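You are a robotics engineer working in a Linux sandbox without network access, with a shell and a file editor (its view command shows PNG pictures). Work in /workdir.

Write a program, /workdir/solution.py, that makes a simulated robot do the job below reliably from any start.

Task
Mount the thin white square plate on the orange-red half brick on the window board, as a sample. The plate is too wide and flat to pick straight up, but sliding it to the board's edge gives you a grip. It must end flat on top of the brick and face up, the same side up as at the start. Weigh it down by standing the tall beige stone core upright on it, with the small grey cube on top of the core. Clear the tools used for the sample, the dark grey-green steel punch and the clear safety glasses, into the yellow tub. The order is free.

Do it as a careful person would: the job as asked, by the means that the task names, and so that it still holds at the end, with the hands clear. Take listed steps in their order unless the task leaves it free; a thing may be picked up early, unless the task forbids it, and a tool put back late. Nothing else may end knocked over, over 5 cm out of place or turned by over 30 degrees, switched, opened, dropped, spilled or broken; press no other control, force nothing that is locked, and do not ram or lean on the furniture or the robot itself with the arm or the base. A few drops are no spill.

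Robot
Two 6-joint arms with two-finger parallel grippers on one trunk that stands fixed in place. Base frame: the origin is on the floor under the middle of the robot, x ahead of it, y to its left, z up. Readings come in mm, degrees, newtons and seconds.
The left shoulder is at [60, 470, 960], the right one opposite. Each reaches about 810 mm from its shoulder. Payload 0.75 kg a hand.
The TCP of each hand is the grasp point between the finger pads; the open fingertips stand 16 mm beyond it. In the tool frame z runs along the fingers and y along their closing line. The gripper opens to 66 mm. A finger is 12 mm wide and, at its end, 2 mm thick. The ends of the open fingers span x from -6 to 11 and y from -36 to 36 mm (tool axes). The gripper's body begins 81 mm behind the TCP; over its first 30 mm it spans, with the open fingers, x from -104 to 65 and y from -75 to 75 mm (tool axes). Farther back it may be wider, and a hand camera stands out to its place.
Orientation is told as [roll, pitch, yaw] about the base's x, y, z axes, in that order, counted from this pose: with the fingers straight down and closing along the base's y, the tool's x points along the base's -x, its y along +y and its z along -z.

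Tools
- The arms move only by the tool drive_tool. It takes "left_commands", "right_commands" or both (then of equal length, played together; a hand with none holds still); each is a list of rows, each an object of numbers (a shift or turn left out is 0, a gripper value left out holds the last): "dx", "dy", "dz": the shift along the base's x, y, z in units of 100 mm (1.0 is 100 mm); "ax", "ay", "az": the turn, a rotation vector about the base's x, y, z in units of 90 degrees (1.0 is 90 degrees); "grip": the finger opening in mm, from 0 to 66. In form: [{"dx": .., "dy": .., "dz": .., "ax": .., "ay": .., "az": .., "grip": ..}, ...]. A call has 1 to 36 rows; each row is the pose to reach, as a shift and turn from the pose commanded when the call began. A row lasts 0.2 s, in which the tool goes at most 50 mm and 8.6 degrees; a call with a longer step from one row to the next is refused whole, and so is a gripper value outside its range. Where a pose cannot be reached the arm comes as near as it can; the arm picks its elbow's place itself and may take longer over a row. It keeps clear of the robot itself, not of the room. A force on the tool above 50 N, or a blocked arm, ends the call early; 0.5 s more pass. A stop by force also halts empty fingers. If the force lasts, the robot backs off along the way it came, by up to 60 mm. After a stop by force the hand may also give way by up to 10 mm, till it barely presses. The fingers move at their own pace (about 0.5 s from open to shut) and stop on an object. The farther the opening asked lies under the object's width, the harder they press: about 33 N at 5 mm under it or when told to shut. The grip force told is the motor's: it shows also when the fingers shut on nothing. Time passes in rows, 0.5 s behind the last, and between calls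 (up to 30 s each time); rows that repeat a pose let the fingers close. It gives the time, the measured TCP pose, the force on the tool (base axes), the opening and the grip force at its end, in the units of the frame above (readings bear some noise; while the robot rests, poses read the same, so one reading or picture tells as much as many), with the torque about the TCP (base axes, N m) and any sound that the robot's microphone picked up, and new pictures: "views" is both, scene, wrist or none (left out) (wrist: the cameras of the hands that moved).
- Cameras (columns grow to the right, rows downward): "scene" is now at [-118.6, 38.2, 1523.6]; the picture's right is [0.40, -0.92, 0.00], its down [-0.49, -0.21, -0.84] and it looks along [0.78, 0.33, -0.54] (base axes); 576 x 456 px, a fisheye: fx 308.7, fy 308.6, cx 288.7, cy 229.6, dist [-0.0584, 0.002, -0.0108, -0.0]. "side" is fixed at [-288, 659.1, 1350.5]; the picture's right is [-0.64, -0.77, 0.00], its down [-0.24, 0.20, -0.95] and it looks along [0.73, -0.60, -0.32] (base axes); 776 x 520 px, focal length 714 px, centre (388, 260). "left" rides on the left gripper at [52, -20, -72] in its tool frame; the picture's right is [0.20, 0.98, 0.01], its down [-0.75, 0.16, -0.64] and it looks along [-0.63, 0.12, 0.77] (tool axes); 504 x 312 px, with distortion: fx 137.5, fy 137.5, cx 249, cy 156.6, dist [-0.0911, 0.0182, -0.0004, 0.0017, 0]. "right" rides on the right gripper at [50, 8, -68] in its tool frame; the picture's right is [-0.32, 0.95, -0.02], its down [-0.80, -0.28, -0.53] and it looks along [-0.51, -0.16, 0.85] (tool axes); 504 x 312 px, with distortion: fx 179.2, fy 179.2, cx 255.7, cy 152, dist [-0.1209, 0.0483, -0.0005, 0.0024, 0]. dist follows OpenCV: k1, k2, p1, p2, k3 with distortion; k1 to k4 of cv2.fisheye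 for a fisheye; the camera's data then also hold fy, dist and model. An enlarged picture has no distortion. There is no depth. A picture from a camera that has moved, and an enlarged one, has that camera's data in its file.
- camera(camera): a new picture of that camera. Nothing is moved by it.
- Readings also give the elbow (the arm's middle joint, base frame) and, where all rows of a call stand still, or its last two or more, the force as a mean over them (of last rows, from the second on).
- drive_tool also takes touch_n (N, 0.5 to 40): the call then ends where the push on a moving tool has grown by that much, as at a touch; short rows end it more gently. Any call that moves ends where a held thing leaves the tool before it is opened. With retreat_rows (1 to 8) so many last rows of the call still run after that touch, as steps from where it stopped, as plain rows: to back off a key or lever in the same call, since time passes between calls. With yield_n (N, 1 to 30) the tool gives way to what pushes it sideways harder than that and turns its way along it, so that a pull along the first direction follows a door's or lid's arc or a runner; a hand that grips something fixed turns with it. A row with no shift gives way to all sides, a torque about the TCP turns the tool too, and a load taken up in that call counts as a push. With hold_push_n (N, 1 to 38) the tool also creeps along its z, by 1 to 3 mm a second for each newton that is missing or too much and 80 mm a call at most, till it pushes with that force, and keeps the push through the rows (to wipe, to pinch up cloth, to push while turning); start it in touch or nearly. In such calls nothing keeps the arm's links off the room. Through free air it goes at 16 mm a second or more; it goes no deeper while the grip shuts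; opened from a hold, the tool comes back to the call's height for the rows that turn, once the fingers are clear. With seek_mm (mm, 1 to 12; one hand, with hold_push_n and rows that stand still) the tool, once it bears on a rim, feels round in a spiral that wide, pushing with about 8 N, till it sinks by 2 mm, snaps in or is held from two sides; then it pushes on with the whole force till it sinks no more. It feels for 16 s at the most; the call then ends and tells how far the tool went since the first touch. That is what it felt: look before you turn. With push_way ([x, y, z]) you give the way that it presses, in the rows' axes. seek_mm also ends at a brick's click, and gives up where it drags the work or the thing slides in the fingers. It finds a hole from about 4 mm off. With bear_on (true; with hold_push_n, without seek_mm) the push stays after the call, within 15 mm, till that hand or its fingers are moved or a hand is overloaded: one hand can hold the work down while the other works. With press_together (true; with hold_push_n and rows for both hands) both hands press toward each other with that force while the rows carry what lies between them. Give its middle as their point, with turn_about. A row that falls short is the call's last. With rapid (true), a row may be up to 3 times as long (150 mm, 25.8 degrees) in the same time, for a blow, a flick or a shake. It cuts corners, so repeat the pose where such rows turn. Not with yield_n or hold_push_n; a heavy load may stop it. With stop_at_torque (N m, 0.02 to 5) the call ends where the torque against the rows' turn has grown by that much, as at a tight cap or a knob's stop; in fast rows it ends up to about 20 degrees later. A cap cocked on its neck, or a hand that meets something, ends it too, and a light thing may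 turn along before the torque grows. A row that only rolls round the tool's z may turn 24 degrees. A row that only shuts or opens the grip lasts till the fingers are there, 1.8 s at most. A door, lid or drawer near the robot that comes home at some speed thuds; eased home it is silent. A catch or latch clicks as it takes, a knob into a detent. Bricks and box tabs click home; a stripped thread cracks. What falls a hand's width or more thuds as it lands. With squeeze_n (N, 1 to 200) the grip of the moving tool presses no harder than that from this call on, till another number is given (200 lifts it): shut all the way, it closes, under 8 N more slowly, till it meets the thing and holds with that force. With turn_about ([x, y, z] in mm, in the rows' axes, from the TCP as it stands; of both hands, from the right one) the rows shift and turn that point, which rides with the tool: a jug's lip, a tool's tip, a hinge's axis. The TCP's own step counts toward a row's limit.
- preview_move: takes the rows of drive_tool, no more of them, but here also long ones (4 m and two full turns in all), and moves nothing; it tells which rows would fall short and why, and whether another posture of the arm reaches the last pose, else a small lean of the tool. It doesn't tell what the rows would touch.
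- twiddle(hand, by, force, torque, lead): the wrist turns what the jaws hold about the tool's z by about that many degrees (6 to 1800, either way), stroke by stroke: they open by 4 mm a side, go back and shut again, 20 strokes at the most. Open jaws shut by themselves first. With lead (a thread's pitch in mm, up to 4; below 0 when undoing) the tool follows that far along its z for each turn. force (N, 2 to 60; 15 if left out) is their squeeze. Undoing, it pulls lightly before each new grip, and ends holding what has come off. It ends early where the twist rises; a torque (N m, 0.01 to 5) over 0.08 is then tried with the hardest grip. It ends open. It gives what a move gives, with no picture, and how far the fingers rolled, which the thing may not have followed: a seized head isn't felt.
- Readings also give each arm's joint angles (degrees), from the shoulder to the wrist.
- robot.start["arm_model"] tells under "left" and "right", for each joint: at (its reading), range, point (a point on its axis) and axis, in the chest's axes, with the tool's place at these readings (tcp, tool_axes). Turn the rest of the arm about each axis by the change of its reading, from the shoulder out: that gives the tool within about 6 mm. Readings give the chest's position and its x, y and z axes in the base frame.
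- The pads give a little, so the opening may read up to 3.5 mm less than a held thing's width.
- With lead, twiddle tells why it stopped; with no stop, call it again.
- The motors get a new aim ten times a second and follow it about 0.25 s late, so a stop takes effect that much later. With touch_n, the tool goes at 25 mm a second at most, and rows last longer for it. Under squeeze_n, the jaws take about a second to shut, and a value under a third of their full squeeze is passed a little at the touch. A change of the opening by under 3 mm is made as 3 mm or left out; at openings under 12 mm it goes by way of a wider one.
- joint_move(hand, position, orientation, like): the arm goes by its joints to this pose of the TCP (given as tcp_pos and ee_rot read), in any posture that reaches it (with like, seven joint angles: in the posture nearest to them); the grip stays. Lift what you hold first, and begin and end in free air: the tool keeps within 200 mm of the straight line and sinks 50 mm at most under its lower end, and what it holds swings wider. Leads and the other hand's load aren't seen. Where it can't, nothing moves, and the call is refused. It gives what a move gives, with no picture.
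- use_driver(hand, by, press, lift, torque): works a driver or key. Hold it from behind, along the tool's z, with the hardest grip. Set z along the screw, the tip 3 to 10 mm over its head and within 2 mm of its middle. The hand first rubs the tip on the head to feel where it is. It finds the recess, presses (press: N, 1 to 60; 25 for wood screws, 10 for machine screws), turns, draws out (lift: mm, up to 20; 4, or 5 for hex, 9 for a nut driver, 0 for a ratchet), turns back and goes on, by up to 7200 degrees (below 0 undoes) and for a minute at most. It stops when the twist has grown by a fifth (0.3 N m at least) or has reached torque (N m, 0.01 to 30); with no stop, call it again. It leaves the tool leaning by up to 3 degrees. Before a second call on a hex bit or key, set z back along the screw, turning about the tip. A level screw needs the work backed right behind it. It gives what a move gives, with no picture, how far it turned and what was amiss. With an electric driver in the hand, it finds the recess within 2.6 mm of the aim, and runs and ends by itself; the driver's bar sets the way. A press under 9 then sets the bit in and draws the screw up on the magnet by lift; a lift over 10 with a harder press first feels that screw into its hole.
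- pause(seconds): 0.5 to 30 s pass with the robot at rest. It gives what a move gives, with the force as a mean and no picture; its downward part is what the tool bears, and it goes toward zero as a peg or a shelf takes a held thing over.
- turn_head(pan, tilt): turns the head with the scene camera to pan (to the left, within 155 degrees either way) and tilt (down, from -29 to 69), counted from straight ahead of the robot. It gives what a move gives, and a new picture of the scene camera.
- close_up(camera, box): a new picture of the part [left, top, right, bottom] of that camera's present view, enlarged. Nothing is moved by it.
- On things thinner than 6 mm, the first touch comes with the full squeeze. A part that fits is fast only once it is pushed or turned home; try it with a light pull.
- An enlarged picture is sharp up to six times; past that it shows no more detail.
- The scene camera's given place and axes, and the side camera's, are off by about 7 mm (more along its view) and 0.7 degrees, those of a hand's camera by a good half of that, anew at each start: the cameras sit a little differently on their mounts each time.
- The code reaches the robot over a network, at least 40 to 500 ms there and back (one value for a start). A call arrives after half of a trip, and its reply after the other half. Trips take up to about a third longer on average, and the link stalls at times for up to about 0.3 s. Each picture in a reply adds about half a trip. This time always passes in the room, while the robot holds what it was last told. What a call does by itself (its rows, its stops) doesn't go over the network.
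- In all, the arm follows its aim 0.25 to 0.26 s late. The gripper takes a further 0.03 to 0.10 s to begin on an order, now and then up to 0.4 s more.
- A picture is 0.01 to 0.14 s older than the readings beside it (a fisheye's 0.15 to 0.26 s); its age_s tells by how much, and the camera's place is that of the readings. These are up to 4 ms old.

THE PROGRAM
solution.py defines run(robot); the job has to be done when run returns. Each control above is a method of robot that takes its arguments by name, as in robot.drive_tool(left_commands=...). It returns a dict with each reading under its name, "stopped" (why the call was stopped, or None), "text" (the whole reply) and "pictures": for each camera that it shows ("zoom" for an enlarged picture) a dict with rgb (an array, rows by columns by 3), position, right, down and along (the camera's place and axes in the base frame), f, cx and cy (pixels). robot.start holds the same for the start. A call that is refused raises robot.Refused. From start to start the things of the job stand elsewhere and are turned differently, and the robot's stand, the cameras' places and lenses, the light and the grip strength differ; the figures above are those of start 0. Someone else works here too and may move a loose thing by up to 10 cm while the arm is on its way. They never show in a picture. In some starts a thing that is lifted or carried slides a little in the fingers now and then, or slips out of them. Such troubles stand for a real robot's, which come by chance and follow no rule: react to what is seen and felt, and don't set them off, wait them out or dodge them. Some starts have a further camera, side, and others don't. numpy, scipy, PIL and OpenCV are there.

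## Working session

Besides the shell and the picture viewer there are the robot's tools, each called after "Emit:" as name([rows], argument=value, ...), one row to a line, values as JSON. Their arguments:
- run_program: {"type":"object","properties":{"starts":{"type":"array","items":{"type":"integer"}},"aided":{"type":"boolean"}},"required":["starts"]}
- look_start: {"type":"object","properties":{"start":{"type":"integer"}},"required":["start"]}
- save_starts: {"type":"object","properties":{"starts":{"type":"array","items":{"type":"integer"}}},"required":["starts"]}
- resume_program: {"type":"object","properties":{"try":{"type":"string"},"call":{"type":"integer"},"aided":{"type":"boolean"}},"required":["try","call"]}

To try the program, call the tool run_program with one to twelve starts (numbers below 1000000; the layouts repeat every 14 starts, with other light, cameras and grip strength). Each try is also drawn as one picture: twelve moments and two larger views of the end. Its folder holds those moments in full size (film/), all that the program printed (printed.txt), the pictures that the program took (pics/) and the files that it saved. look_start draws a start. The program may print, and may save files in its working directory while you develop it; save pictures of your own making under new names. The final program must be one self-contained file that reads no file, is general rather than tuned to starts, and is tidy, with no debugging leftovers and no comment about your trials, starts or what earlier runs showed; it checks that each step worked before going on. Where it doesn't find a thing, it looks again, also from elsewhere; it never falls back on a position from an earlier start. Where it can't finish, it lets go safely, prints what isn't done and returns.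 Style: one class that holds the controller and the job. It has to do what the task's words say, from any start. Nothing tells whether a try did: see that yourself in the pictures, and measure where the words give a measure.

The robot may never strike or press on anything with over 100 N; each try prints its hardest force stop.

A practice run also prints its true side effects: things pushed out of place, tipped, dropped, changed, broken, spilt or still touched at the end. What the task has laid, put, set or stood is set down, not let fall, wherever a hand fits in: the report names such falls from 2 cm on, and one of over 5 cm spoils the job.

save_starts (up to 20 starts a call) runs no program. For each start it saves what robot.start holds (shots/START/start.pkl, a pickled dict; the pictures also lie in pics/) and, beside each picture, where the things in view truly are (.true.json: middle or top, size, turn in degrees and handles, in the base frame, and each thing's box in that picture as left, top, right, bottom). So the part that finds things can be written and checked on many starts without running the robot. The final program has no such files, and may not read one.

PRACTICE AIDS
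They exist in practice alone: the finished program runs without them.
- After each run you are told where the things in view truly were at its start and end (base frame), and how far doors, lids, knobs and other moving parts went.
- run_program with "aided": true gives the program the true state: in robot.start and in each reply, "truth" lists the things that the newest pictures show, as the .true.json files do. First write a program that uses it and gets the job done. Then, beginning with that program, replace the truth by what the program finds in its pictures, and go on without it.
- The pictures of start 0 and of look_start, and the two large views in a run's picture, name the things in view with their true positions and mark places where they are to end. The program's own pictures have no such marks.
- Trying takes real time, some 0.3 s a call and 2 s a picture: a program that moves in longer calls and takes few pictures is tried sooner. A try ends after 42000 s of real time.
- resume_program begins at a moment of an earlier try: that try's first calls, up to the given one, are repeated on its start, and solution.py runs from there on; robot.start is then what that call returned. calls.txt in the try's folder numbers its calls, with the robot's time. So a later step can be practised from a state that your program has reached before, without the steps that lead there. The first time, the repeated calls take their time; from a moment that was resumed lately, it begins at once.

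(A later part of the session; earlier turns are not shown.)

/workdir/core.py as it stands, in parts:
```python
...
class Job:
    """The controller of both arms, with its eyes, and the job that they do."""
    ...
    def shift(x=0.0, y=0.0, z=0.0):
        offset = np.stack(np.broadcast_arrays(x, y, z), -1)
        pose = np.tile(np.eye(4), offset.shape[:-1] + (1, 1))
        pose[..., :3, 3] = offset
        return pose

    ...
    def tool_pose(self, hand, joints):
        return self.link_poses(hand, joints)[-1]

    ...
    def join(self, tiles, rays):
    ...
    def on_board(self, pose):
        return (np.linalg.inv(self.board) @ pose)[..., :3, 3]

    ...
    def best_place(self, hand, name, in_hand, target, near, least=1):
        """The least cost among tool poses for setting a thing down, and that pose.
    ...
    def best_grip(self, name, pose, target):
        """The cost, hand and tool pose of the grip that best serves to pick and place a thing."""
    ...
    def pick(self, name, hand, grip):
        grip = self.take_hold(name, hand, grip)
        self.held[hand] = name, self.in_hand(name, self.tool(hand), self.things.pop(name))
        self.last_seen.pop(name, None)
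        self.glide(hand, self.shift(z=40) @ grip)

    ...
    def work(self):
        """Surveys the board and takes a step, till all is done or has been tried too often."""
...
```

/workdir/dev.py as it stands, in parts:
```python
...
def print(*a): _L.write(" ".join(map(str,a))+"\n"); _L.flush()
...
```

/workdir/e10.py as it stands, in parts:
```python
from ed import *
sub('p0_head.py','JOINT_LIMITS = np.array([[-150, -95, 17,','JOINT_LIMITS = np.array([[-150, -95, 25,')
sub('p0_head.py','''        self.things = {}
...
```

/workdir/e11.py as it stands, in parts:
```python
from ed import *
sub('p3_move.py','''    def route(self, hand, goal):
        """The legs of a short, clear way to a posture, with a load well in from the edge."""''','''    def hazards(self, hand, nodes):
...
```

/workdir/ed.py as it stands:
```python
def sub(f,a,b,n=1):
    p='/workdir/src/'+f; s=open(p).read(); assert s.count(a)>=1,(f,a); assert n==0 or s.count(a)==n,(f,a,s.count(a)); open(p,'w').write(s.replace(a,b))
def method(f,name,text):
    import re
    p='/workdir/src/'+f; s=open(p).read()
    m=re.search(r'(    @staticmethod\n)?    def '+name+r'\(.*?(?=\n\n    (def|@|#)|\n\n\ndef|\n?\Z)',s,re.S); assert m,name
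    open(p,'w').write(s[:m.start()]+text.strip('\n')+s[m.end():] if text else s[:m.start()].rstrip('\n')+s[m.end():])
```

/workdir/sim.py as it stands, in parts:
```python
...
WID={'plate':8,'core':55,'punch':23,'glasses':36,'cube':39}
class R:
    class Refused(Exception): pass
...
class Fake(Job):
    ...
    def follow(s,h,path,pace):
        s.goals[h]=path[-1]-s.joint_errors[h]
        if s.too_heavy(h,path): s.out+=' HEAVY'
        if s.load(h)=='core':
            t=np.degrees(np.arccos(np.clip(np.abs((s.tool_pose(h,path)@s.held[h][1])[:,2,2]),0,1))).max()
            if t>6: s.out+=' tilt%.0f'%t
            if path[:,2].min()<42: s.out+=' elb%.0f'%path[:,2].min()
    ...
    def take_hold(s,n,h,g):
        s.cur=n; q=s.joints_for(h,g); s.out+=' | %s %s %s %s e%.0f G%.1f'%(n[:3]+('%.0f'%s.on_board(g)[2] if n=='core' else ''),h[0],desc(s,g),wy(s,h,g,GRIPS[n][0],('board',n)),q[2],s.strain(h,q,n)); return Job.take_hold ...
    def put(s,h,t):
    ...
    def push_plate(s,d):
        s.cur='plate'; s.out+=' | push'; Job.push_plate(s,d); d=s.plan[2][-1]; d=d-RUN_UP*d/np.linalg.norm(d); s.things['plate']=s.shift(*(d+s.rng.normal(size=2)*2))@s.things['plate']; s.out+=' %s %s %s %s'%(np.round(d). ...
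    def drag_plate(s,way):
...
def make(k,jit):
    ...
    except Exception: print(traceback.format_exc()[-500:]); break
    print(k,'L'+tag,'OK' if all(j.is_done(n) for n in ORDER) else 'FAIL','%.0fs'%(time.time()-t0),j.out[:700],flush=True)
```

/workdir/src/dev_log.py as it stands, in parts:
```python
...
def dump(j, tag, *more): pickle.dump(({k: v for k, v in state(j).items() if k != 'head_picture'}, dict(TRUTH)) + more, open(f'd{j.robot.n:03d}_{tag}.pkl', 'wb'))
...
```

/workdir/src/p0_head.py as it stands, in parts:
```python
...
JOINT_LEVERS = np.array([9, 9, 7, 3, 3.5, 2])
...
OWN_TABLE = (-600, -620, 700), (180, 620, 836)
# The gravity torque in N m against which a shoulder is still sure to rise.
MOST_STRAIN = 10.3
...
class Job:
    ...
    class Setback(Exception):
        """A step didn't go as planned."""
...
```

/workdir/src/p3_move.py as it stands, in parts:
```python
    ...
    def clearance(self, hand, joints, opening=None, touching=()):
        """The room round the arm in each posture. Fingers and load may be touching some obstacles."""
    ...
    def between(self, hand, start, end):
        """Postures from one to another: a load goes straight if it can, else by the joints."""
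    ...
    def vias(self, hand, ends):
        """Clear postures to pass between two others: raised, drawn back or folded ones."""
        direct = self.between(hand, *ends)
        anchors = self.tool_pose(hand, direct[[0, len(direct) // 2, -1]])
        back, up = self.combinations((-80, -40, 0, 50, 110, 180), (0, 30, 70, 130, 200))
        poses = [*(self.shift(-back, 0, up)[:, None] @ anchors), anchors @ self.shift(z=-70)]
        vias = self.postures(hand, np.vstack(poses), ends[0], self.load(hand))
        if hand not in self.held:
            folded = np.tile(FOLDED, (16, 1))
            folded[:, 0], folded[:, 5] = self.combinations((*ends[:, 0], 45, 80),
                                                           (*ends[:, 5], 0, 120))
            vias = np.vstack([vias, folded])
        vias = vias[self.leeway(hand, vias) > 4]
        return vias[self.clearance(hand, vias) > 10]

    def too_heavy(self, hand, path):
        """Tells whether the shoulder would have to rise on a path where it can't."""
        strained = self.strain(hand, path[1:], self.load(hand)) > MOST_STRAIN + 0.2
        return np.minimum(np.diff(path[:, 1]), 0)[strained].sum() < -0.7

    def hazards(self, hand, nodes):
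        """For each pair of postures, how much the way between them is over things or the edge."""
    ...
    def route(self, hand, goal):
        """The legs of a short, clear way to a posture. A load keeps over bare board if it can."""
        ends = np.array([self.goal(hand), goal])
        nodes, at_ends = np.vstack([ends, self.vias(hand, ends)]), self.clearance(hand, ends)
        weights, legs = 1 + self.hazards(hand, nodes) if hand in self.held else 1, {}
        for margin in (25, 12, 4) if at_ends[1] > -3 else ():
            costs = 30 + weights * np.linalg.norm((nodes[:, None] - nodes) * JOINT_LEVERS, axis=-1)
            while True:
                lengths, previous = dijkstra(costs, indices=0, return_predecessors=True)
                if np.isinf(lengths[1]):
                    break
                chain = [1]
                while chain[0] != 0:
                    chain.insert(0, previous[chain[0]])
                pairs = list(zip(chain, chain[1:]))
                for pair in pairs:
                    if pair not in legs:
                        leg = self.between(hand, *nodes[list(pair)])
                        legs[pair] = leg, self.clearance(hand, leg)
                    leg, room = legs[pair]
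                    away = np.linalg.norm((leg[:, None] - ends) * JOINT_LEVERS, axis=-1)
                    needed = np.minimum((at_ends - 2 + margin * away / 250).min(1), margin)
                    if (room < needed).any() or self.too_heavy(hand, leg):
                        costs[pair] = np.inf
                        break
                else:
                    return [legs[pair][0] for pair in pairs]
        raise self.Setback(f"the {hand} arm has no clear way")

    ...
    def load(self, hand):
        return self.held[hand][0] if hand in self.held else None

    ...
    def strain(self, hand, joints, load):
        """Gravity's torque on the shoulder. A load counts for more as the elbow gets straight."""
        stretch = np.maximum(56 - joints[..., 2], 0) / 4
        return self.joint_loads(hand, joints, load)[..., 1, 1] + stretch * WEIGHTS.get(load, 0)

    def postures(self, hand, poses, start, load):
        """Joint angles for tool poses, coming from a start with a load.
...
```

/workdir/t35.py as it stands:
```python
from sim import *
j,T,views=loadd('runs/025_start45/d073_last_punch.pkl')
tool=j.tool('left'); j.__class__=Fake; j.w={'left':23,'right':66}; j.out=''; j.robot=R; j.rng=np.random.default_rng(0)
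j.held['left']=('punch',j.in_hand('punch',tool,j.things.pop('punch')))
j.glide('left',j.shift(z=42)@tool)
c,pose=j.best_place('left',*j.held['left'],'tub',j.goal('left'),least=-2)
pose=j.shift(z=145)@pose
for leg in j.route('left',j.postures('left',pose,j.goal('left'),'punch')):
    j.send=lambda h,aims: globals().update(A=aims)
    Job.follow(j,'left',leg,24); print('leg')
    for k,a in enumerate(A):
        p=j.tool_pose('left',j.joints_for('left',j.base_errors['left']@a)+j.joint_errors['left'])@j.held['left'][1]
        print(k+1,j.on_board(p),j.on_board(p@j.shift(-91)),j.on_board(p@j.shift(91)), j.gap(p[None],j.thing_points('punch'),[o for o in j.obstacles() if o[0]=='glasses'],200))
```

```bash
cd /workdir; cat > t38.py <<'E'
exec(open('t35.py').read().split('for leg')[0])
goal=j.postures('left',pose,j.goal('left'),'punch'); ends=np.array([j.goal('left'),goal])
print(j.clearance('left',ends))
V=j.vias('left',ends)
for v in V:
    p=j.tool_pose('left',v); b=j.on_board(p)
    if b[0]>40 and 150<b[2]<300:
        l1=j.between('left',ends[0],v); l2=j.between('left',v,ends[1]); c1=j.clearance('left',l1); c2=j.clearance('left',l2)
        print(b.round(),why(j,'left',p,23,()),'|',c1.min().round(),why(j,'left',j.tool_pose('left',l1[c1.argmin()]),23,()),'|',c2.min().round(),c2.argmin(),len(c2),why(j,'left',j.tool_pose('left',l2[c2.argmin()]),23,()))
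E
python t38.py
```

```text
[13.6 34.9]
[181. 737. 237.] rail-window 31 lee46 | -1.0 f-tub -1 lee46 | 31.0 0 6 rail-window 31 lee46
[162. 646. 181.] rail-window 25 lee40 | -1.0 cam-tub 37 lee53 | 1.0 9 15 fore-board 50 lee41
[181. 737. 267.] rail-window 31 lee41 | -1.0 cam-tub 30 lee55 | 31.0 0 8 rail-window 31 lee41
[162. 646. 221.] rail-window 25 lee32 | -1.0 f-tub 40 lee47 | 13.0 8 13 fore-board 50 lee39
[143. 550. 190.] rail-window 36 lee39 | 14.0 cam-tub 14 lee52 | 11.0 21 26 fore-board 50 lee39
[162. 646. 281.] rail-window 25 lee20 | -1.0 fore-board 50 lee48 | 25.0 0 14 rail-window 25 lee20
[143. 550. 260.] rail-window 36 lee25 | 14.0 cam-tub 14 lee52 | 19.0 22 26 fore-board 50 lee39
[141. 735. 237.] fore-board 50 lee44 | -1.0 cam-tub 15 lee58 | 35.0 0 2 fore-board 50 lee44
[122. 645. 181.] f-tub 34 lee40 | -1.0 cam-tub 25 lee56 | 1.0 10 15 fore-board 50 lee41
[141. 735. 267.] fore-board 50 lee39 | -1.0 cam-tub 31 lee55 | 35.0 4 5 fore-board 50 lee44
[122. 645. 221.] fore-board 50 lee33 | -1.0 fore-board 50 lee51 | 12.0 9 13 fore-board 50 lee40
[103. 548. 190.] fore-board 50 lee41 | 14.0 cam-tub 14 lee52 | 11.0 22 26 fore-board 50 lee40
[122. 645. 281.] fore-board 50 lee21 | -1.0 cam-tub 45 lee53 | 26.0 11 14 fore-board 50 lee40
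[103. 548. 260.] fore-board 50 lee28 | 14.0 cam-tub 14 lee52 | 19.0 22 26 fore-board 50 lee39
[ 72. 643. 181.] f-tub 40 lee39 | -1.0 cam-tub 41 lee54 | 2.0 12 17 fore-board 50 lee41
[ 91. 734. 267.] fore-board 50 lee35 | -1.0 cam-tub 33 lee55 | 29.0 4 9 fore-board 50 lee40
[ 72. 643. 221.] fore-board 50 lee32 | -1.0 fore-board 50 lee52 | 12.0 11 16 fore-board 50 lee39
[ 53. 547. 190.] fore-board 50 lee44 | 14.0 cam-tub 14 lee52 | 11.0 24 28 fore-board 50 lee40
[ 72. 643. 281.] fore-board 50 lee21 | -1.0 fore-board 50 lee52 | 23.0 13 17 fore-board 50 lee38
[ 53. 547. 260.] fore-board 50 lee30 | 14.0 cam-tub 14 lee52 | 18.0 24 28 fore-board 50 lee39
[110. 626. 217.] fore-board 50 lee32 | -1.0 cam-tub 45 lee53 | 11.0 11 16 fore-board 50 lee39
[110. 697. 287.] fore-board 50 lee30 | -1.0 cam-tub 45 lee53 | 32.0 7 10 fore-board 50 lee41
```

```bash
cd /workdir; cat > e12.py <<'E'
from ed import *
sub('p3_move.py','''        weights, legs = 1 + self.hazards(hand, nodes) if hand in self.held else 1, {}
        for margin in (25, 12, 4) if at_ends[1] > -3 else ():
''','''        weights, margins, legs = 1, (25, 12, 4), {}
        if hand in self.held:
            weights, margins = 1 + self.hazards(hand, nodes), (16, 10, 4)
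        for margin in margins if at_ends[1] > -3 else ():
''')
E
PYTHONPATH=/workdir python e12.py; ./build.sh full.py; python t35.py | awk 'NR%3==1 || /leg/' | cut -c1-90
python - <<'E'
s=open('/workdir/sim.py').read()
s=s.replace("        if s.load(h)=='core':","        if WAY and s.load(h) and pace>20: s.out+=' ~%d,%d,%d'%tuple(s.on_board(s.tool_pose(h,path[-1])))\n        if s.load(h)=='core':").replace("class R:","import os; WAY=os.environ.get('WAY')\nclass R:")
s=s.replace("j.out[:700]","(j.out if not WAY else ' '.join(w for w in j.out.split() if w[0] in '~|!@' or w[:3] in 'pun gla pla cor cub REL HEA til elb'.split()))[:700]")
s=s.replace("s.strain(h,q,n)); return","s.strain(h,q,n))+(' @%d,%d'%tuple(s.on_board(g)[:2]) if WAY else ''); return")
open('/workdir/sim.py','w').write(s)
E
WAY=1 ./par.sh 0 11 0
```

```text
leg
3 [104.5 533.1 101.7] [103.  442.2 104.7] [106.  624.1  98.7] [64.2]
6 [101.8 534.8 157.9] [100.2 443.9 161. ] [103.4 625.7 154.9] [114.3]
9 [ 99.8 536.1 200. ] [ 98.1 445.1 203. ] [101.4 627.  197. ] [154.4]
leg
1 [ 99.7 537.2 203.9] [ 97.6 446.3 206.5] [101.8 628.2 201.4] [158.3]
4 [102.  551.2 208. ] [ 95.9 460.5 204.5] [108.1 641.9 211.5] [160.3]
7 [106.1 577.4 215.9] [ 93.9 488.4 200.8] [118.2 666.3 231. ] [162.6]
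10 [111.4 612.1 225.2] [ 92.5 528.3 195.2] [130.3 695.9 255.3] [158.2]
13 [117.2 650.7 233.8] [ 92.3 576.1 188.2] [142.2 725.4 279.4] [152.6]
16 [125.9 686.7 246.1] [ 97.5 623.3 187.4] [154.3 750.1 304.9] [164.7]
19 [131.8 716.3 256.6] [101.7 664.2 188.3] [161.9 768.5 324.8] [186.1]
22 [135.6 734.9 263.3] [105.2 690.5 189.9] [166.  779.2 336.7] [200.]
leg
3 [138.3 737.5 232.1] [108.  694.6 157.8] [168.7 780.4 306.4] [184.7]
0 L3 OK 68s | pun @107,547 ~107,547,190 ~142,727,240 | gla @54,436 ~148,570,247 ~161,693,319 ~161,693,289 | | pla @-23,318 ~-25,317,90 ~11,259,109 ~-31,206,96 | | | | cor100 @194,214 ~164,206,206 ~134,198,213 ~54,195,213 | cub @222,448 ~177,323,300 ~54,195,273
1 L14 OK 57s | pun @96,480 ~83,589,281 ~168,686,241 | gla @29,491 ~70,486,94 ~131,667,316 ~131,667,286 | | pla @-15,400 ~26,314,110 ~-9,236,101 | | | | cor112 @218,208 ~133,223,260 ~56,238,225 | cub @181,558 ~198,387,240 ~57,238,273
2 L15 OK 51s | pun @78,527 ~28,525,190 ~135,606,179 ~160,702,270 ~160,702,240 | gla @14,500 ~93,583,248 ~170,667,295 | | pla @-15,366 ~-14,366,91 ~-17,301,112 ~-19,242,101 | | | | cor114 @156,284 ~134,266,222 ~38,246,227 | cub @186,438 ~112,343,300 ~38,246,273
3 L16 OK 43s | pun @79,471 ~82,467,90 ~33,463,190 ~123,556,221 ~164,645,241 | gla @18,500 ~126,633,365 ~126,633,295 | | pla @-13,385 ~24,388,91 ~29,322,114 ~-5,252,107 | | | | cor100 @156,209 ~155,210,210 ~145,214,206 ~56,212,213 | cub @216,429 ~172,322,242 ~56,212,273
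4 L18 OK 77s | pun @123,487 ~98,567,281 ~172,646,237 | gla @52,497 ~132,575,311 ~130,648,295 | | pla @-15,303 ~-19,250,110 ~-21,201,96 | | | | cor100 @167,243 ~167,241,210 ~149,228,208 ~57,214,213 | cub @213,526 ~174,367,301 ~57,214,272
5 L19 OK 71s | pun @103,487 ~52,487,130 ~137,576,283 ~170,661,241 | gla @38,452 ~78,449,64 ~129,653,289 | | pla @-19,401 ~61,395,90 ~76,322,210 ~11,251,171 ~11,251,101 | | !!no plate | !!no plate | cor100 @161,225 ~199,224,176 ~78,229,213 | cub @183,440 ~170,333,300 ~78,229,273
6 L21 OK 45s | pun @107,481 ~109,484,190 ~169,673,241 | gla @24,413 ~66,415,64 ~113,523,245 ~131,656,286 | | pla @-13,358 ~25,285,111 ~-15,209,101 | cor98 @181,246 ~133,244,208 ~39,207,211 | cub @222,486 ~168,343,302 ~40,207,273
7 L25 OK 51s | pun @113,487 ~113,487,130 ~140,707,270 ~140,707,240 | gla @22,486 ~87,581,250 ~151,672,295 | | pla @-15,400 ~65,340,112 ~-13,274,102 | | | | cor100 @213,217 ~174,228,208 ~63,232,213 | cub @196,424 ~129,329,300 ~63,232,273
8 L20 OK 73s | pun @128,496 ~126,494,190 ~130,593,287 ~184,699,241 | gla @40,448 ~156,550,245 ~192,661,319 ~192,661,289 | | pla @-15,346 ~23,344,90 ~35,270,111 ~7,199,102 | | | | cor100 @214,260 ~210,260,170 ~161,264,210 ~96,214,213 | cub @222,411 ~200,309,300 ~96,214,273
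9 L22 OK 39s | pun @113,484 ~136,579,281 ~161,674,241 | gla @25,572 ~129,651,360 ~129,651,290 | | pla @-12,322 ~25,260,111 ~-16,201,101 | | !!no plate | !!no plate | cor98 @128,192 ~171,195,208 ~50,206,211 | cub @232,399 ~142,301,300 ~50,206,273
10 L26 OK 53s | pun @104,495 ~103,494,130 ~113,709,255 ~163,713,225 | gla @30,495 ~70,500,94 ~172,738,360 ~132,735,290 | | pla @-12,303 ~84,258,111 ~23,201,102 | | !!no plate | !!no plate | cor100 @215,190 ~216,190,210 ~199,199,208 ~108,201,213 | cub @170,550 RELAY ~97,388,56 | cub @100,390 ~105,293,244 ~109,201,304 ~109,201,274
```

```bash
cd /workdir; cat > t39.py <<'E'
from sim import *
tag,j=make(9,0)
def pr(x): print(x); raise SystemExit
core.print=pr
bt=Job.best_touch
def f(s,spot,opening,way):
    print(spot,opening,way,s.on_board(s.things['plate']),s.on_board(s.things['brick'])); pickle.dump({k:v for k,v in s.__dict__.items()},open('v/j.pkl','wb')); return bt(s,spot,opening,way)
Job.best_touch=f
j.work()
E
python t39.py
```

```text
[ 8.  -0.4  0. ] 28 [array([-15.5,  10.7]), array([-89.5,  13.8])] [103.1 326.2   4.5] [ 41.5 207.6  31. ]
[-63.9   0.   -6.5] 0 [array([23., -0.])] [ 27.5 206.8  66.5] [ 41.5 207.6  31. ]
[ 57.4 -12.5  -6.5] 0 [array([-25.5,   5.6])] [ 58.4 204.9  66.5] [ 41.5 207.6  31. ]
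Setback: no hand gets at the plate
```

```bash
cd /workdir; python - <<'E'
s=open('/workdir/sim.py').read()
s=s.replace("s.things['plate']=s.shift(*(d+s.rng.normal(size=2)*2))","s.things['plate']=s.shift(*(s.rng.normal(size=2)*2))")
open('/workdir/sim.py','w').write(s)
E
cat > t40.py <<'E'
from sim import *
tag,j=make(int(sys.argv[1]),0)
_,h,g=j.best_grip('punch',j.things['punch'],'tub'); j.pick('punch',h,g)
c,pose=j.best_place('left',*j.held['left'],'tub',j.goal('left'),least=-2); pose=j.shift(z=145)@pose
print(j.on_board(j.things['tub']),j.out)
exec(open('t38.py').read().split('\n',1)[1].replace('b[0]>40','b[0]>20 and b[1]<620').replace('150<b[2]','100<b[2]'))
E
python t40.py 2; python t40.py 3
```

```text
[150.3 696.3  65. ]  | pun l b88/l20 f-glasses4 e58 G9.9 >b88/l20 f-punch2 e58 G8.2
[21.7 25.9]
[136. 607. 179.] d405-window 28 lee25 | -1.0 f-glasses 43 lee26 | 7.0 36 46 rail-window 49 lee36
[ 79. 527. 130.] fore-board 50 lee13 | 21.0 fore-board 50 lee13 | -1.0 18 88 fore-board 50 lee18
[136. 607. 219.] d405-window 28 lee12 | -1.0 f-glasses 45 lee25 | 18.0 47 56 rail-window 47 lee34
[ 86. 605. 149.] f-tub 20 lee38 | -1.0 f-glasses 41 lee29 | 4.0 37 46 fore-board 50 lee40
[ 86. 605. 179.] f-tub 43 lee33 | -1.0 fore-board 50 lee29 | 8.0 37 46 fore-board 50 lee39
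[ 29. 525. 130.] fore-board 50 lee20 | 19.0 f-glasses 25 lee26 | -1.0 15 73 fore-board 50 lee25
[ 86. 605. 219.] fore-board 50 lee25 | -1.0 fore-board 50 lee26 | 15.0 38 46 fore-board 50 lee37
[ 29. 525. 190.] fore-board 50 lee8 | 22.0 f-glasses 27 lee26 | 15.0 78 85 fore-board 50 lee36
[ 86. 605. 279.] fore-board 50 lee9 | -1.0 fore-board 50 lee23 | 23.0 51 57 fore-board 50 lee35
[ 26. 603. 149.] fore-board 50 lee40 | -1.0 f-glasses 32 lee31 | 6.0 39 46 fore-board 50 lee41
[ 26. 603. 179.] fore-board 50 lee35 | -1.0 fore-board 50 lee31 | 10.0 39 46 fore-board 50 lee40
[ 26. 603. 219.] fore-board 50 lee28 | -1.0 fore-board 50 lee28 | 15.0 39 46 fore-board 50 lee39
[ 26. 603. 279.] fore-board 50 lee15 | -1.0 fore-board 50 lee24 | 21.0 41 46 fore-board 50 lee38
[122. 589. 216.] d405-window 41 lee14 | -1.0 f-glasses 43 lee25 | 17.0 48 56 rail-window 49 lee35
[157.6 655.1  65. ]  | pun l b68/l30  e63 G9.8 >b68/l30 f-punch2 e61 G8.2
[27.8 27.5]
[ 83. 468. 130.] fore-board 50 lee17 | 21.0 fore-board 50 lee17 | -1.0 19 72 fore-board 50 lee24
[124. 556. 221.] fore-board 50 lee24 | -1.0 fore-board 50 lee29 | 27.0 14 15 rail-window 28 lee39
[ 74. 552. 151.] f-tub 45 lee40 | 11.0 fore-board 50 lee37 | -1.0 5 21 f-tub 32 lee41
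[ 74. 552. 181.] fore-board 50 lee37 | 9.0 fore-board 50 lee34 | -1.0 5 19 fore-board 50 lee39
[ 33. 463. 130.] fore-board 50 lee21 | 28.0 f-glasses 37 lee26 | -1.0 15 33 fore-board 50 lee34
[ 74. 552. 221.] fore-board 50 lee29 | 7.0 fore-board 50 lee31 | 16.0 7 18 fore-board 50 lee35
[ 33. 463. 190.] fore-board 50 lee10 | 28.0 f-glasses 37 lee26 | 19.0 16 30 fore-board 50 lee30
[ 74. 552. 281.] fore-board 50 lee15 | 4.0 fore-board 50 lee25 | 27.0 17 18 rail-window 28 lee39
[ 73. 434. 121.] fore-board 50 lee9 | 28.0 f-glasses 37 lee26 | -1.0 39 85 rail-window 45 lee24
[117. 551. 221.] fore-board 50 lee25 | -1.0 fore-board 50 lee28 | 27.0 14 15 rail-window 28 lee39
```

```bash
cd /workdir; PYTHONPATH=/workdir python - <<'E'
from ed import *
sub('p3_move.py','(-80, -40, 0, 50, 110, 180), (0, 30, 70, 130, 200)','(-80, -40, 0, 22, 50, 110, 180), (0, 30, 65, 100, 135, 200)')
E
./build.sh full.py; WAY=1 ./par.sh 0 11 0 | cut -c1-420
```

```text
0 L3 OK 67s | pun @107,547 ~107,547,195 ~142,727,240 | gla @54,436 ~148,570,277 ~161,693,289 | | pla @-23,318 ~-25,317,90 ~11,259,109 ~-31,206,96 | | cor100 @194,214 ~173,215,170 ~123,200,213 ~43,197,213 | cub @222,448 ~170,322,307 ~43,197,273
1 L14 OK 57s | pun @96,480 ~111,586,286 ~168,686,241 | gla @29,491 ~70,486,94 ~131,667,316 ~131,667,286 | | pla @-15,400 ~26,314,110 ~-9,236,101 | | cor98 @218,208 ~173,214,204 ~47,234,211 | cub @181,558 ~193,383,237 ~48,233,273
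2 L15 OK 51s | pun @78,527 ~28,525,160 ~113,606,214 ~138,702,270 ~160,702,240 | gla @14,500 ~93,583,278 ~170,667,295 | | pla @-15,366 ~-14,366,91 ~-17,301,112 ~-19,242,101 | | cor100 @156,284 ~133,265,208 ~36,248,213 | cub @186,438 ~150,343,270 ~36,248,273
3 L16 OK 38s | pun @79,471 ~60,465,160 ~123,556,251 ~164,645,241 | gla @18,500 ~126,633,360 ~126,633,295 | | pla @-13,385 ~29,322,149 ~-5,252,107 | | cor100 @156,209 ~139,217,208 ~49,218,213 | cub @216,429 ~130,322,272 ~49,218,273
4 L18 OK 75s | pun @123,487 ~98,567,251 ~172,646,237 | gla @52,497 ~132,575,281 ~130,648,295 | | pla @-15,303 ~-19,250,110 ~-21,201,96 | | cor100 @167,243 ~147,231,206 ~48,213,213 | cub @213,526 ~170,366,307 ~48,213,273
5 L19 OK 77s | pun @103,487 ~102,485,125 ~80,486,160 ~137,576,253 ~170,661,241 | gla @38,452 ~78,449,64 ~129,653,289 | | pla @-19,401 ~36,323,145 ~-10,252,131 ~11,251,101 | | cor100 @161,224 ~193,226,178 ~151,228,213 ~71,232,213 | cub @183,440 ~206,332,305 ~71,231,273
6 L21 OK 44s | pun @107,481 ~109,484,160 ~135,573,220 ~169,673,241 | gla @24,413 ~66,415,64 ~113,523,240 ~131,656,286 | | pla @-13,358 ~25,285,111 ~-15,209,101 | cor98 @181,246 ~133,244,203 ~39,207,211 | cub @222,486 ~168,343,272 ~40,207,273
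7 L25 OK 45s | pun @113,487 ~113,487,125 ~140,707,270 ~140,707,240 | gla @22,486 ~87,581,245 ~151,672,295 | | pla @-15,400 ~65,340,112 ~-13,274,102 | | cor100 @213,217 ~163,213,205 ~51,237,213 | cub @196,424 ~124,331,305 ~51,237,273
8 L20 OK 66s | pun @128,496 ~104,496,160 ~130,593,292 ~184,699,241 | gla @40,448 ~156,550,275 ~192,661,289 | | pla @-15,346 ~23,344,90 ~35,270,111 ~7,199,102 | | cor100 @214,260 ~188,233,206 ~82,213,213 | cub @222,411 ~191,310,305 ~82,213,273
9 L22 OK 41s | pun @113,484 ~136,579,251 ~161,674,241 | gla @25,572 ~116,614,275 ~129,651,290 | | pla @-12,322 ~25,260,111 ~-16,201,101 | | cor98 @128,192 ~131,192,203 ~43,206,211 | cub @232,399 ~136,299,273 ~43,205,273
10 L26 OK 64s | pun @104,495 ~111,602,242 ~163,713,225 | gla @30,495 ~70,500,94 ~172,738,355 ~132,735,290 | | pla @-12,303 ~84,258,111 ~23,201,102 | | cor100 @215,190 ~194,188,205 ~96,201,213 | cub @170,550 RELAY ~97,388,56 | cub @100,390 ~77,291,274 ~97,201,274
```

```bash
cd /workdir
PYTHONPATH=/workdir python - <<'E'
from ed import *
sub('p3_move.py','direct[[0, len(direct) // 2, -1]]','direct[[0, len(direct) // 4, len(direct) // 2, -1]]')
E
./build.sh full.py; WAY=1 ./par.sh 0 11 0 | cut -c1-150
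```

```text
0 L3 OK 80s | pun @107,547 ~107,547,195 ~142,727,240 | gla @54,436 ~120,502,182 ~148,570,277 ~161,693,289 | | pla @-23,318 ~-27,288,100 ~-31,206,96 | 
1 L14 OK 75s | pun @96,480 ~114,512,172 ~111,586,251 ~168,686,241 | gla @29,491 ~70,486,94 ~131,667,316 ~131,667,286 | | pla @-15,400 ~64,354,98 ~26,3
2 L15 OK 61s | pun @78,527 ~28,525,160 ~113,606,214 ~138,702,270 ~160,702,240 | gla @14,500 ~93,583,278 ~170,667,295 | | pla @-15,366 ~-14,366,91 ~-16
3 L16 OK 45s | pun @79,471 ~60,465,125 ~80,507,202 ~164,645,241 | gla @18,500 ~126,633,360 ~126,633,295 | | pla @-13,385 ~66,362,101 ~-5,252,107 | | c
4 L18 OK 89s | pun @123,487 ~113,527,205 ~172,646,237 | gla @52,497 ~132,575,281 ~130,648,295 | | pla @-15,303 ~-18,278,101 ~-21,201,96 | | cor100 @16
5 L19 OK 85s | pun @103,487 ~102,485,125 ~80,486,160 ~119,528,204 ~170,661,241 | gla @38,452 ~114,495,119 ~104,548,209 ~129,653,289 | | pla @-19,401 ~
6 L21 OK 49s | pun @107,481 ~109,484,160 ~123,529,202 ~169,673,241 | gla @24,413 ~117,464,118 ~113,523,240 ~131,656,286 | | pla @-13,358 ~25,285,111 ~
7 L25 OK 53s | pun @113,487 ~98,540,170 ~105,595,215 ~140,707,240 | gla @22,486 ~87,581,245 ~151,672,295 | | pla @-15,400 ~65,340,112 ~-13,274,102 | |
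8 L20 OK 77s | pun @128,496 ~104,496,160 ~130,593,292 ~184,699,241 | gla @40,448 ~116,495,181 ~156,550,275 ~192,661,289 | | pla @-15,346 ~29,307,100 ~
9 L22 OK 40s | pun @113,484 ~136,579,251 ~161,674,241 | gla @25,572 ~116,614,275 ~129,651,290 | | pla @-12,322 ~27,296,98 ~-16,201,101 | | cor98 @128,
10 L26 OK 76s | pun @104,495 ~111,602,242 ~163,713,225 | gla @30,495 ~70,500,94 ~172,738,355 ~132,735,290 | | pla @-12,303 ~33,282,100 ~23,201,102 | |
```

```bash
cd /workdir; cat > e13.py <<'E'
from ed import *
method('p3_move.py','route','''    def toll(self, hand, leg, ends, at_ends):
        """What a leg costs for being tight. Near the ends of its route it may be as tight as they."""
        room = self.clearance(hand, leg)
        away = np.linalg.norm((leg[:, None] - ends) * JOINT_LEVERS, axis=-1)
        for margin, toll in () if self.too_heavy(hand, leg) else TOLLS.items():
            if (room >= np.minimum((at_ends - 2 + margin * away / 250).min(1), margin)).all():
                return toll
        return np.inf

    def route(self, hand, goal):
        """The legs of a short, clear way to a posture. A load keeps over bare board if it can."""
        ends, legs = np.array([self.goal(hand), goal]), {}
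        nodes, at_ends = np.vstack([ends, self.vias(hand, ends)]), self.clearance(hand, ends)
        weights = 1 + self.hazards(hand, nodes) if hand in self.held else 1
        costs = 30 + weights * np.linalg.norm((nodes[:, None] - nodes) * JOINT_LEVERS, axis=-1)
        while True:
            lengths, previous = dijkstra(costs, indices=0, return_predecessors=True)
            if np.isinf(lengths[1]) or at_ends[1] < -3:
                raise self.Setback(f"the {hand} arm has no clear way")
            chain = [1]
            while chain[0] != 0:
                chain.insert(0, previous[chain[0]])
            pairs = list(zip(chain, chain[1:]))
            new = next((pair for pair in pairs if pair not in legs), None)
            if new is None:
                return [legs[pair] for pair in pairs]
            legs[new] = self.between(hand, *nodes[list(new)])
            costs[new] += self.toll(hand, legs[new], ends, at_ends)
''')
sub('p0_head.py','''# The gravity torque in N m''','''# The detour that it is worth to avoid passing an obstacle with only so much room.
TOLLS = {25: 0, 16: 400, 10: 1200, 4: 5000}
# The gravity torque in N m''')
E
PYTHONPATH=/workdir python e13.py; python - <<'E'
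s=open('/workdir/sim.py').read()
s=s.replace("        if s.too_heavy(h,path)","        if WAY and pace>20 and len(path)>8 and s.clearance(h,path[3:-3]).min()<10: s.out+=' !%d'%s.clearance(h,path[3:-3]).min()\n        if s.too_heavy(h,path)")
open('/workdir/sim.py','w').write(s)
E
./build.sh full.py; WAY=1 ./par.sh 0 11 0 | cut -c1-420
```

```text
0 L3 OK 81s | pun @107,547 ~107,547,195 ~142,727,270 ~142,727,240 | gla @54,436 ~120,502,182 ~148,570,277 ~161,693,289 | | pla @-23,318 ~12,289,100 ~11,259,109 ~-31,206,96 | | cor100 @194,214 ~159,208,206 ~123,200,213 ~43,197,213 | cub @222,448 ~170,322,307 ~43,197,273
1 L14 OK 75s | pun @96,480 ~93,535,205 ~111,586,251 ~168,686,241 | gla @29,491 ~109,481,94 ~109,669,316 ~131,667,286 | | pla @-15,400 ~64,354,98 ~26,314,110 ~-9,236,101 | | cor98 @218,208 ~133,219,239 ~47,234,211 | cub @181,558 ~193,383,272 ~48,233,273
2 L15 OK 60s | pun @78,527 ~28,525,160 ~113,606,214 ~138,702,270 ~160,702,240 | gla @14,500 ~93,583,278 ~170,667,295 | | pla @-15,366 ~-14,366,91 ~-16,337,136 ~-19,242,101 | | cor100 @156,284 ~165,275,224 ~36,248,213 | cub @186,438 ~110,342,305 ~36,248,273
3 L16 OK 46s | pun @79,471 ~60,465,160 ~80,507,202 ~123,556,216 ~164,645,241 | gla @18,500 ~104,631,360 ~126,633,295 | | pla @-13,385 ~66,362,136 ~29,322,114 ~-5,252,107 | | cor100 @156,209 ~155,208,205 ~130,211,222 ~49,218,213 | cub @216,429 ~130,322,272 ~49,218,273
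4 L18 OK 89s | pun @123,487 ~113,527,240 ~172,646,237 | gla @52,497 ~130,648,395 ~130,648,295 | | pla @-15,303 ~-18,278,101 ~-21,201,96 | | cor100 @167,243 ~166,245,205 ~140,238,221 ~48,213,213 | cub @213,526 ~170,366,307 ~48,213,273
5 L19 OK 92s | pun @103,487 ~80,486,125 ~97,529,239 ~170,661,241 | gla @38,452 ~74,496,219 ~104,548,279 ~129,653,289 | | pla @-19,401 ~68,359,135 ~76,322,215 ~-10,252,166 ~11,251,101 | | cor100 @161,224 ~176,225,159 ~151,228,213 ~71,232,213 | cub @183,440 ~166,334,305 ~71,231,273
6 L21 OK 51s | pun @107,481 ~109,484,160 ~123,529,202 ~169,673,241 | gla @24,413 ~77,463,148 ~91,523,275 ~131,656,286 | | pla @-13,358 ~25,285,111 ~-15,209,101 | cor98 @181,246 ~127,235,220 ~39,207,211 | cub @222,486 ~168,343,272 ~40,207,273
7 L25 OK 53s | pun @113,487 ~91,485,160 ~140,707,270 ~140,707,240 | gla @22,486 ~87,581,280 ~151,672,295 | | pla @-15,400 ~64,378,100 ~65,340,112 ~-13,274,102 | | cor100 @213,217 ~149,221,224 ~51,237,213 | cub @196,424 ~124,331,305 ~51,237,273
8 L20 OK 77s | pun @128,496 ~104,496,160 ~109,542,210 ~162,700,271 ~184,699,241 | gla @40,448 ~116,495,181 ~156,550,275 ~192,661,289 | | pla @-15,346 ~69,304,135 ~7,199,102 | | cor100 @214,260 ~164,264,240 ~82,213,213 | cub @222,411 ~191,310,200 ~191,310,305 ~82,213,273
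9 L22 OK 43s | pun @113,484 ~114,578,251 ~161,674,241 | gla @25,572 ~129,651,355 ~129,651,290 | | pla @-12,322 ~27,296,98 ~-16,201,101 | | cor98 @128,192 ~148,198,187 ~108,196,222 ~43,206,211 | cub @232,399 !9 ~136,299,273 ~43,205,273
10 L26 OK 78s | pun @104,495 ~96,547,166 ~141,711,255 ~163,713,225 | gla @30,495 ~110,733,355 ~132,735,290 | | pla @-12,303 ~33,282,100 ~44,255,111 ~23,201,102 | | cor100 @215,190 ~189,193,221 ~96,201,213 | cub @170,550 RELAY ~97,388,56 | cub @100,390 ~77,291,274 ~97,201,274
```

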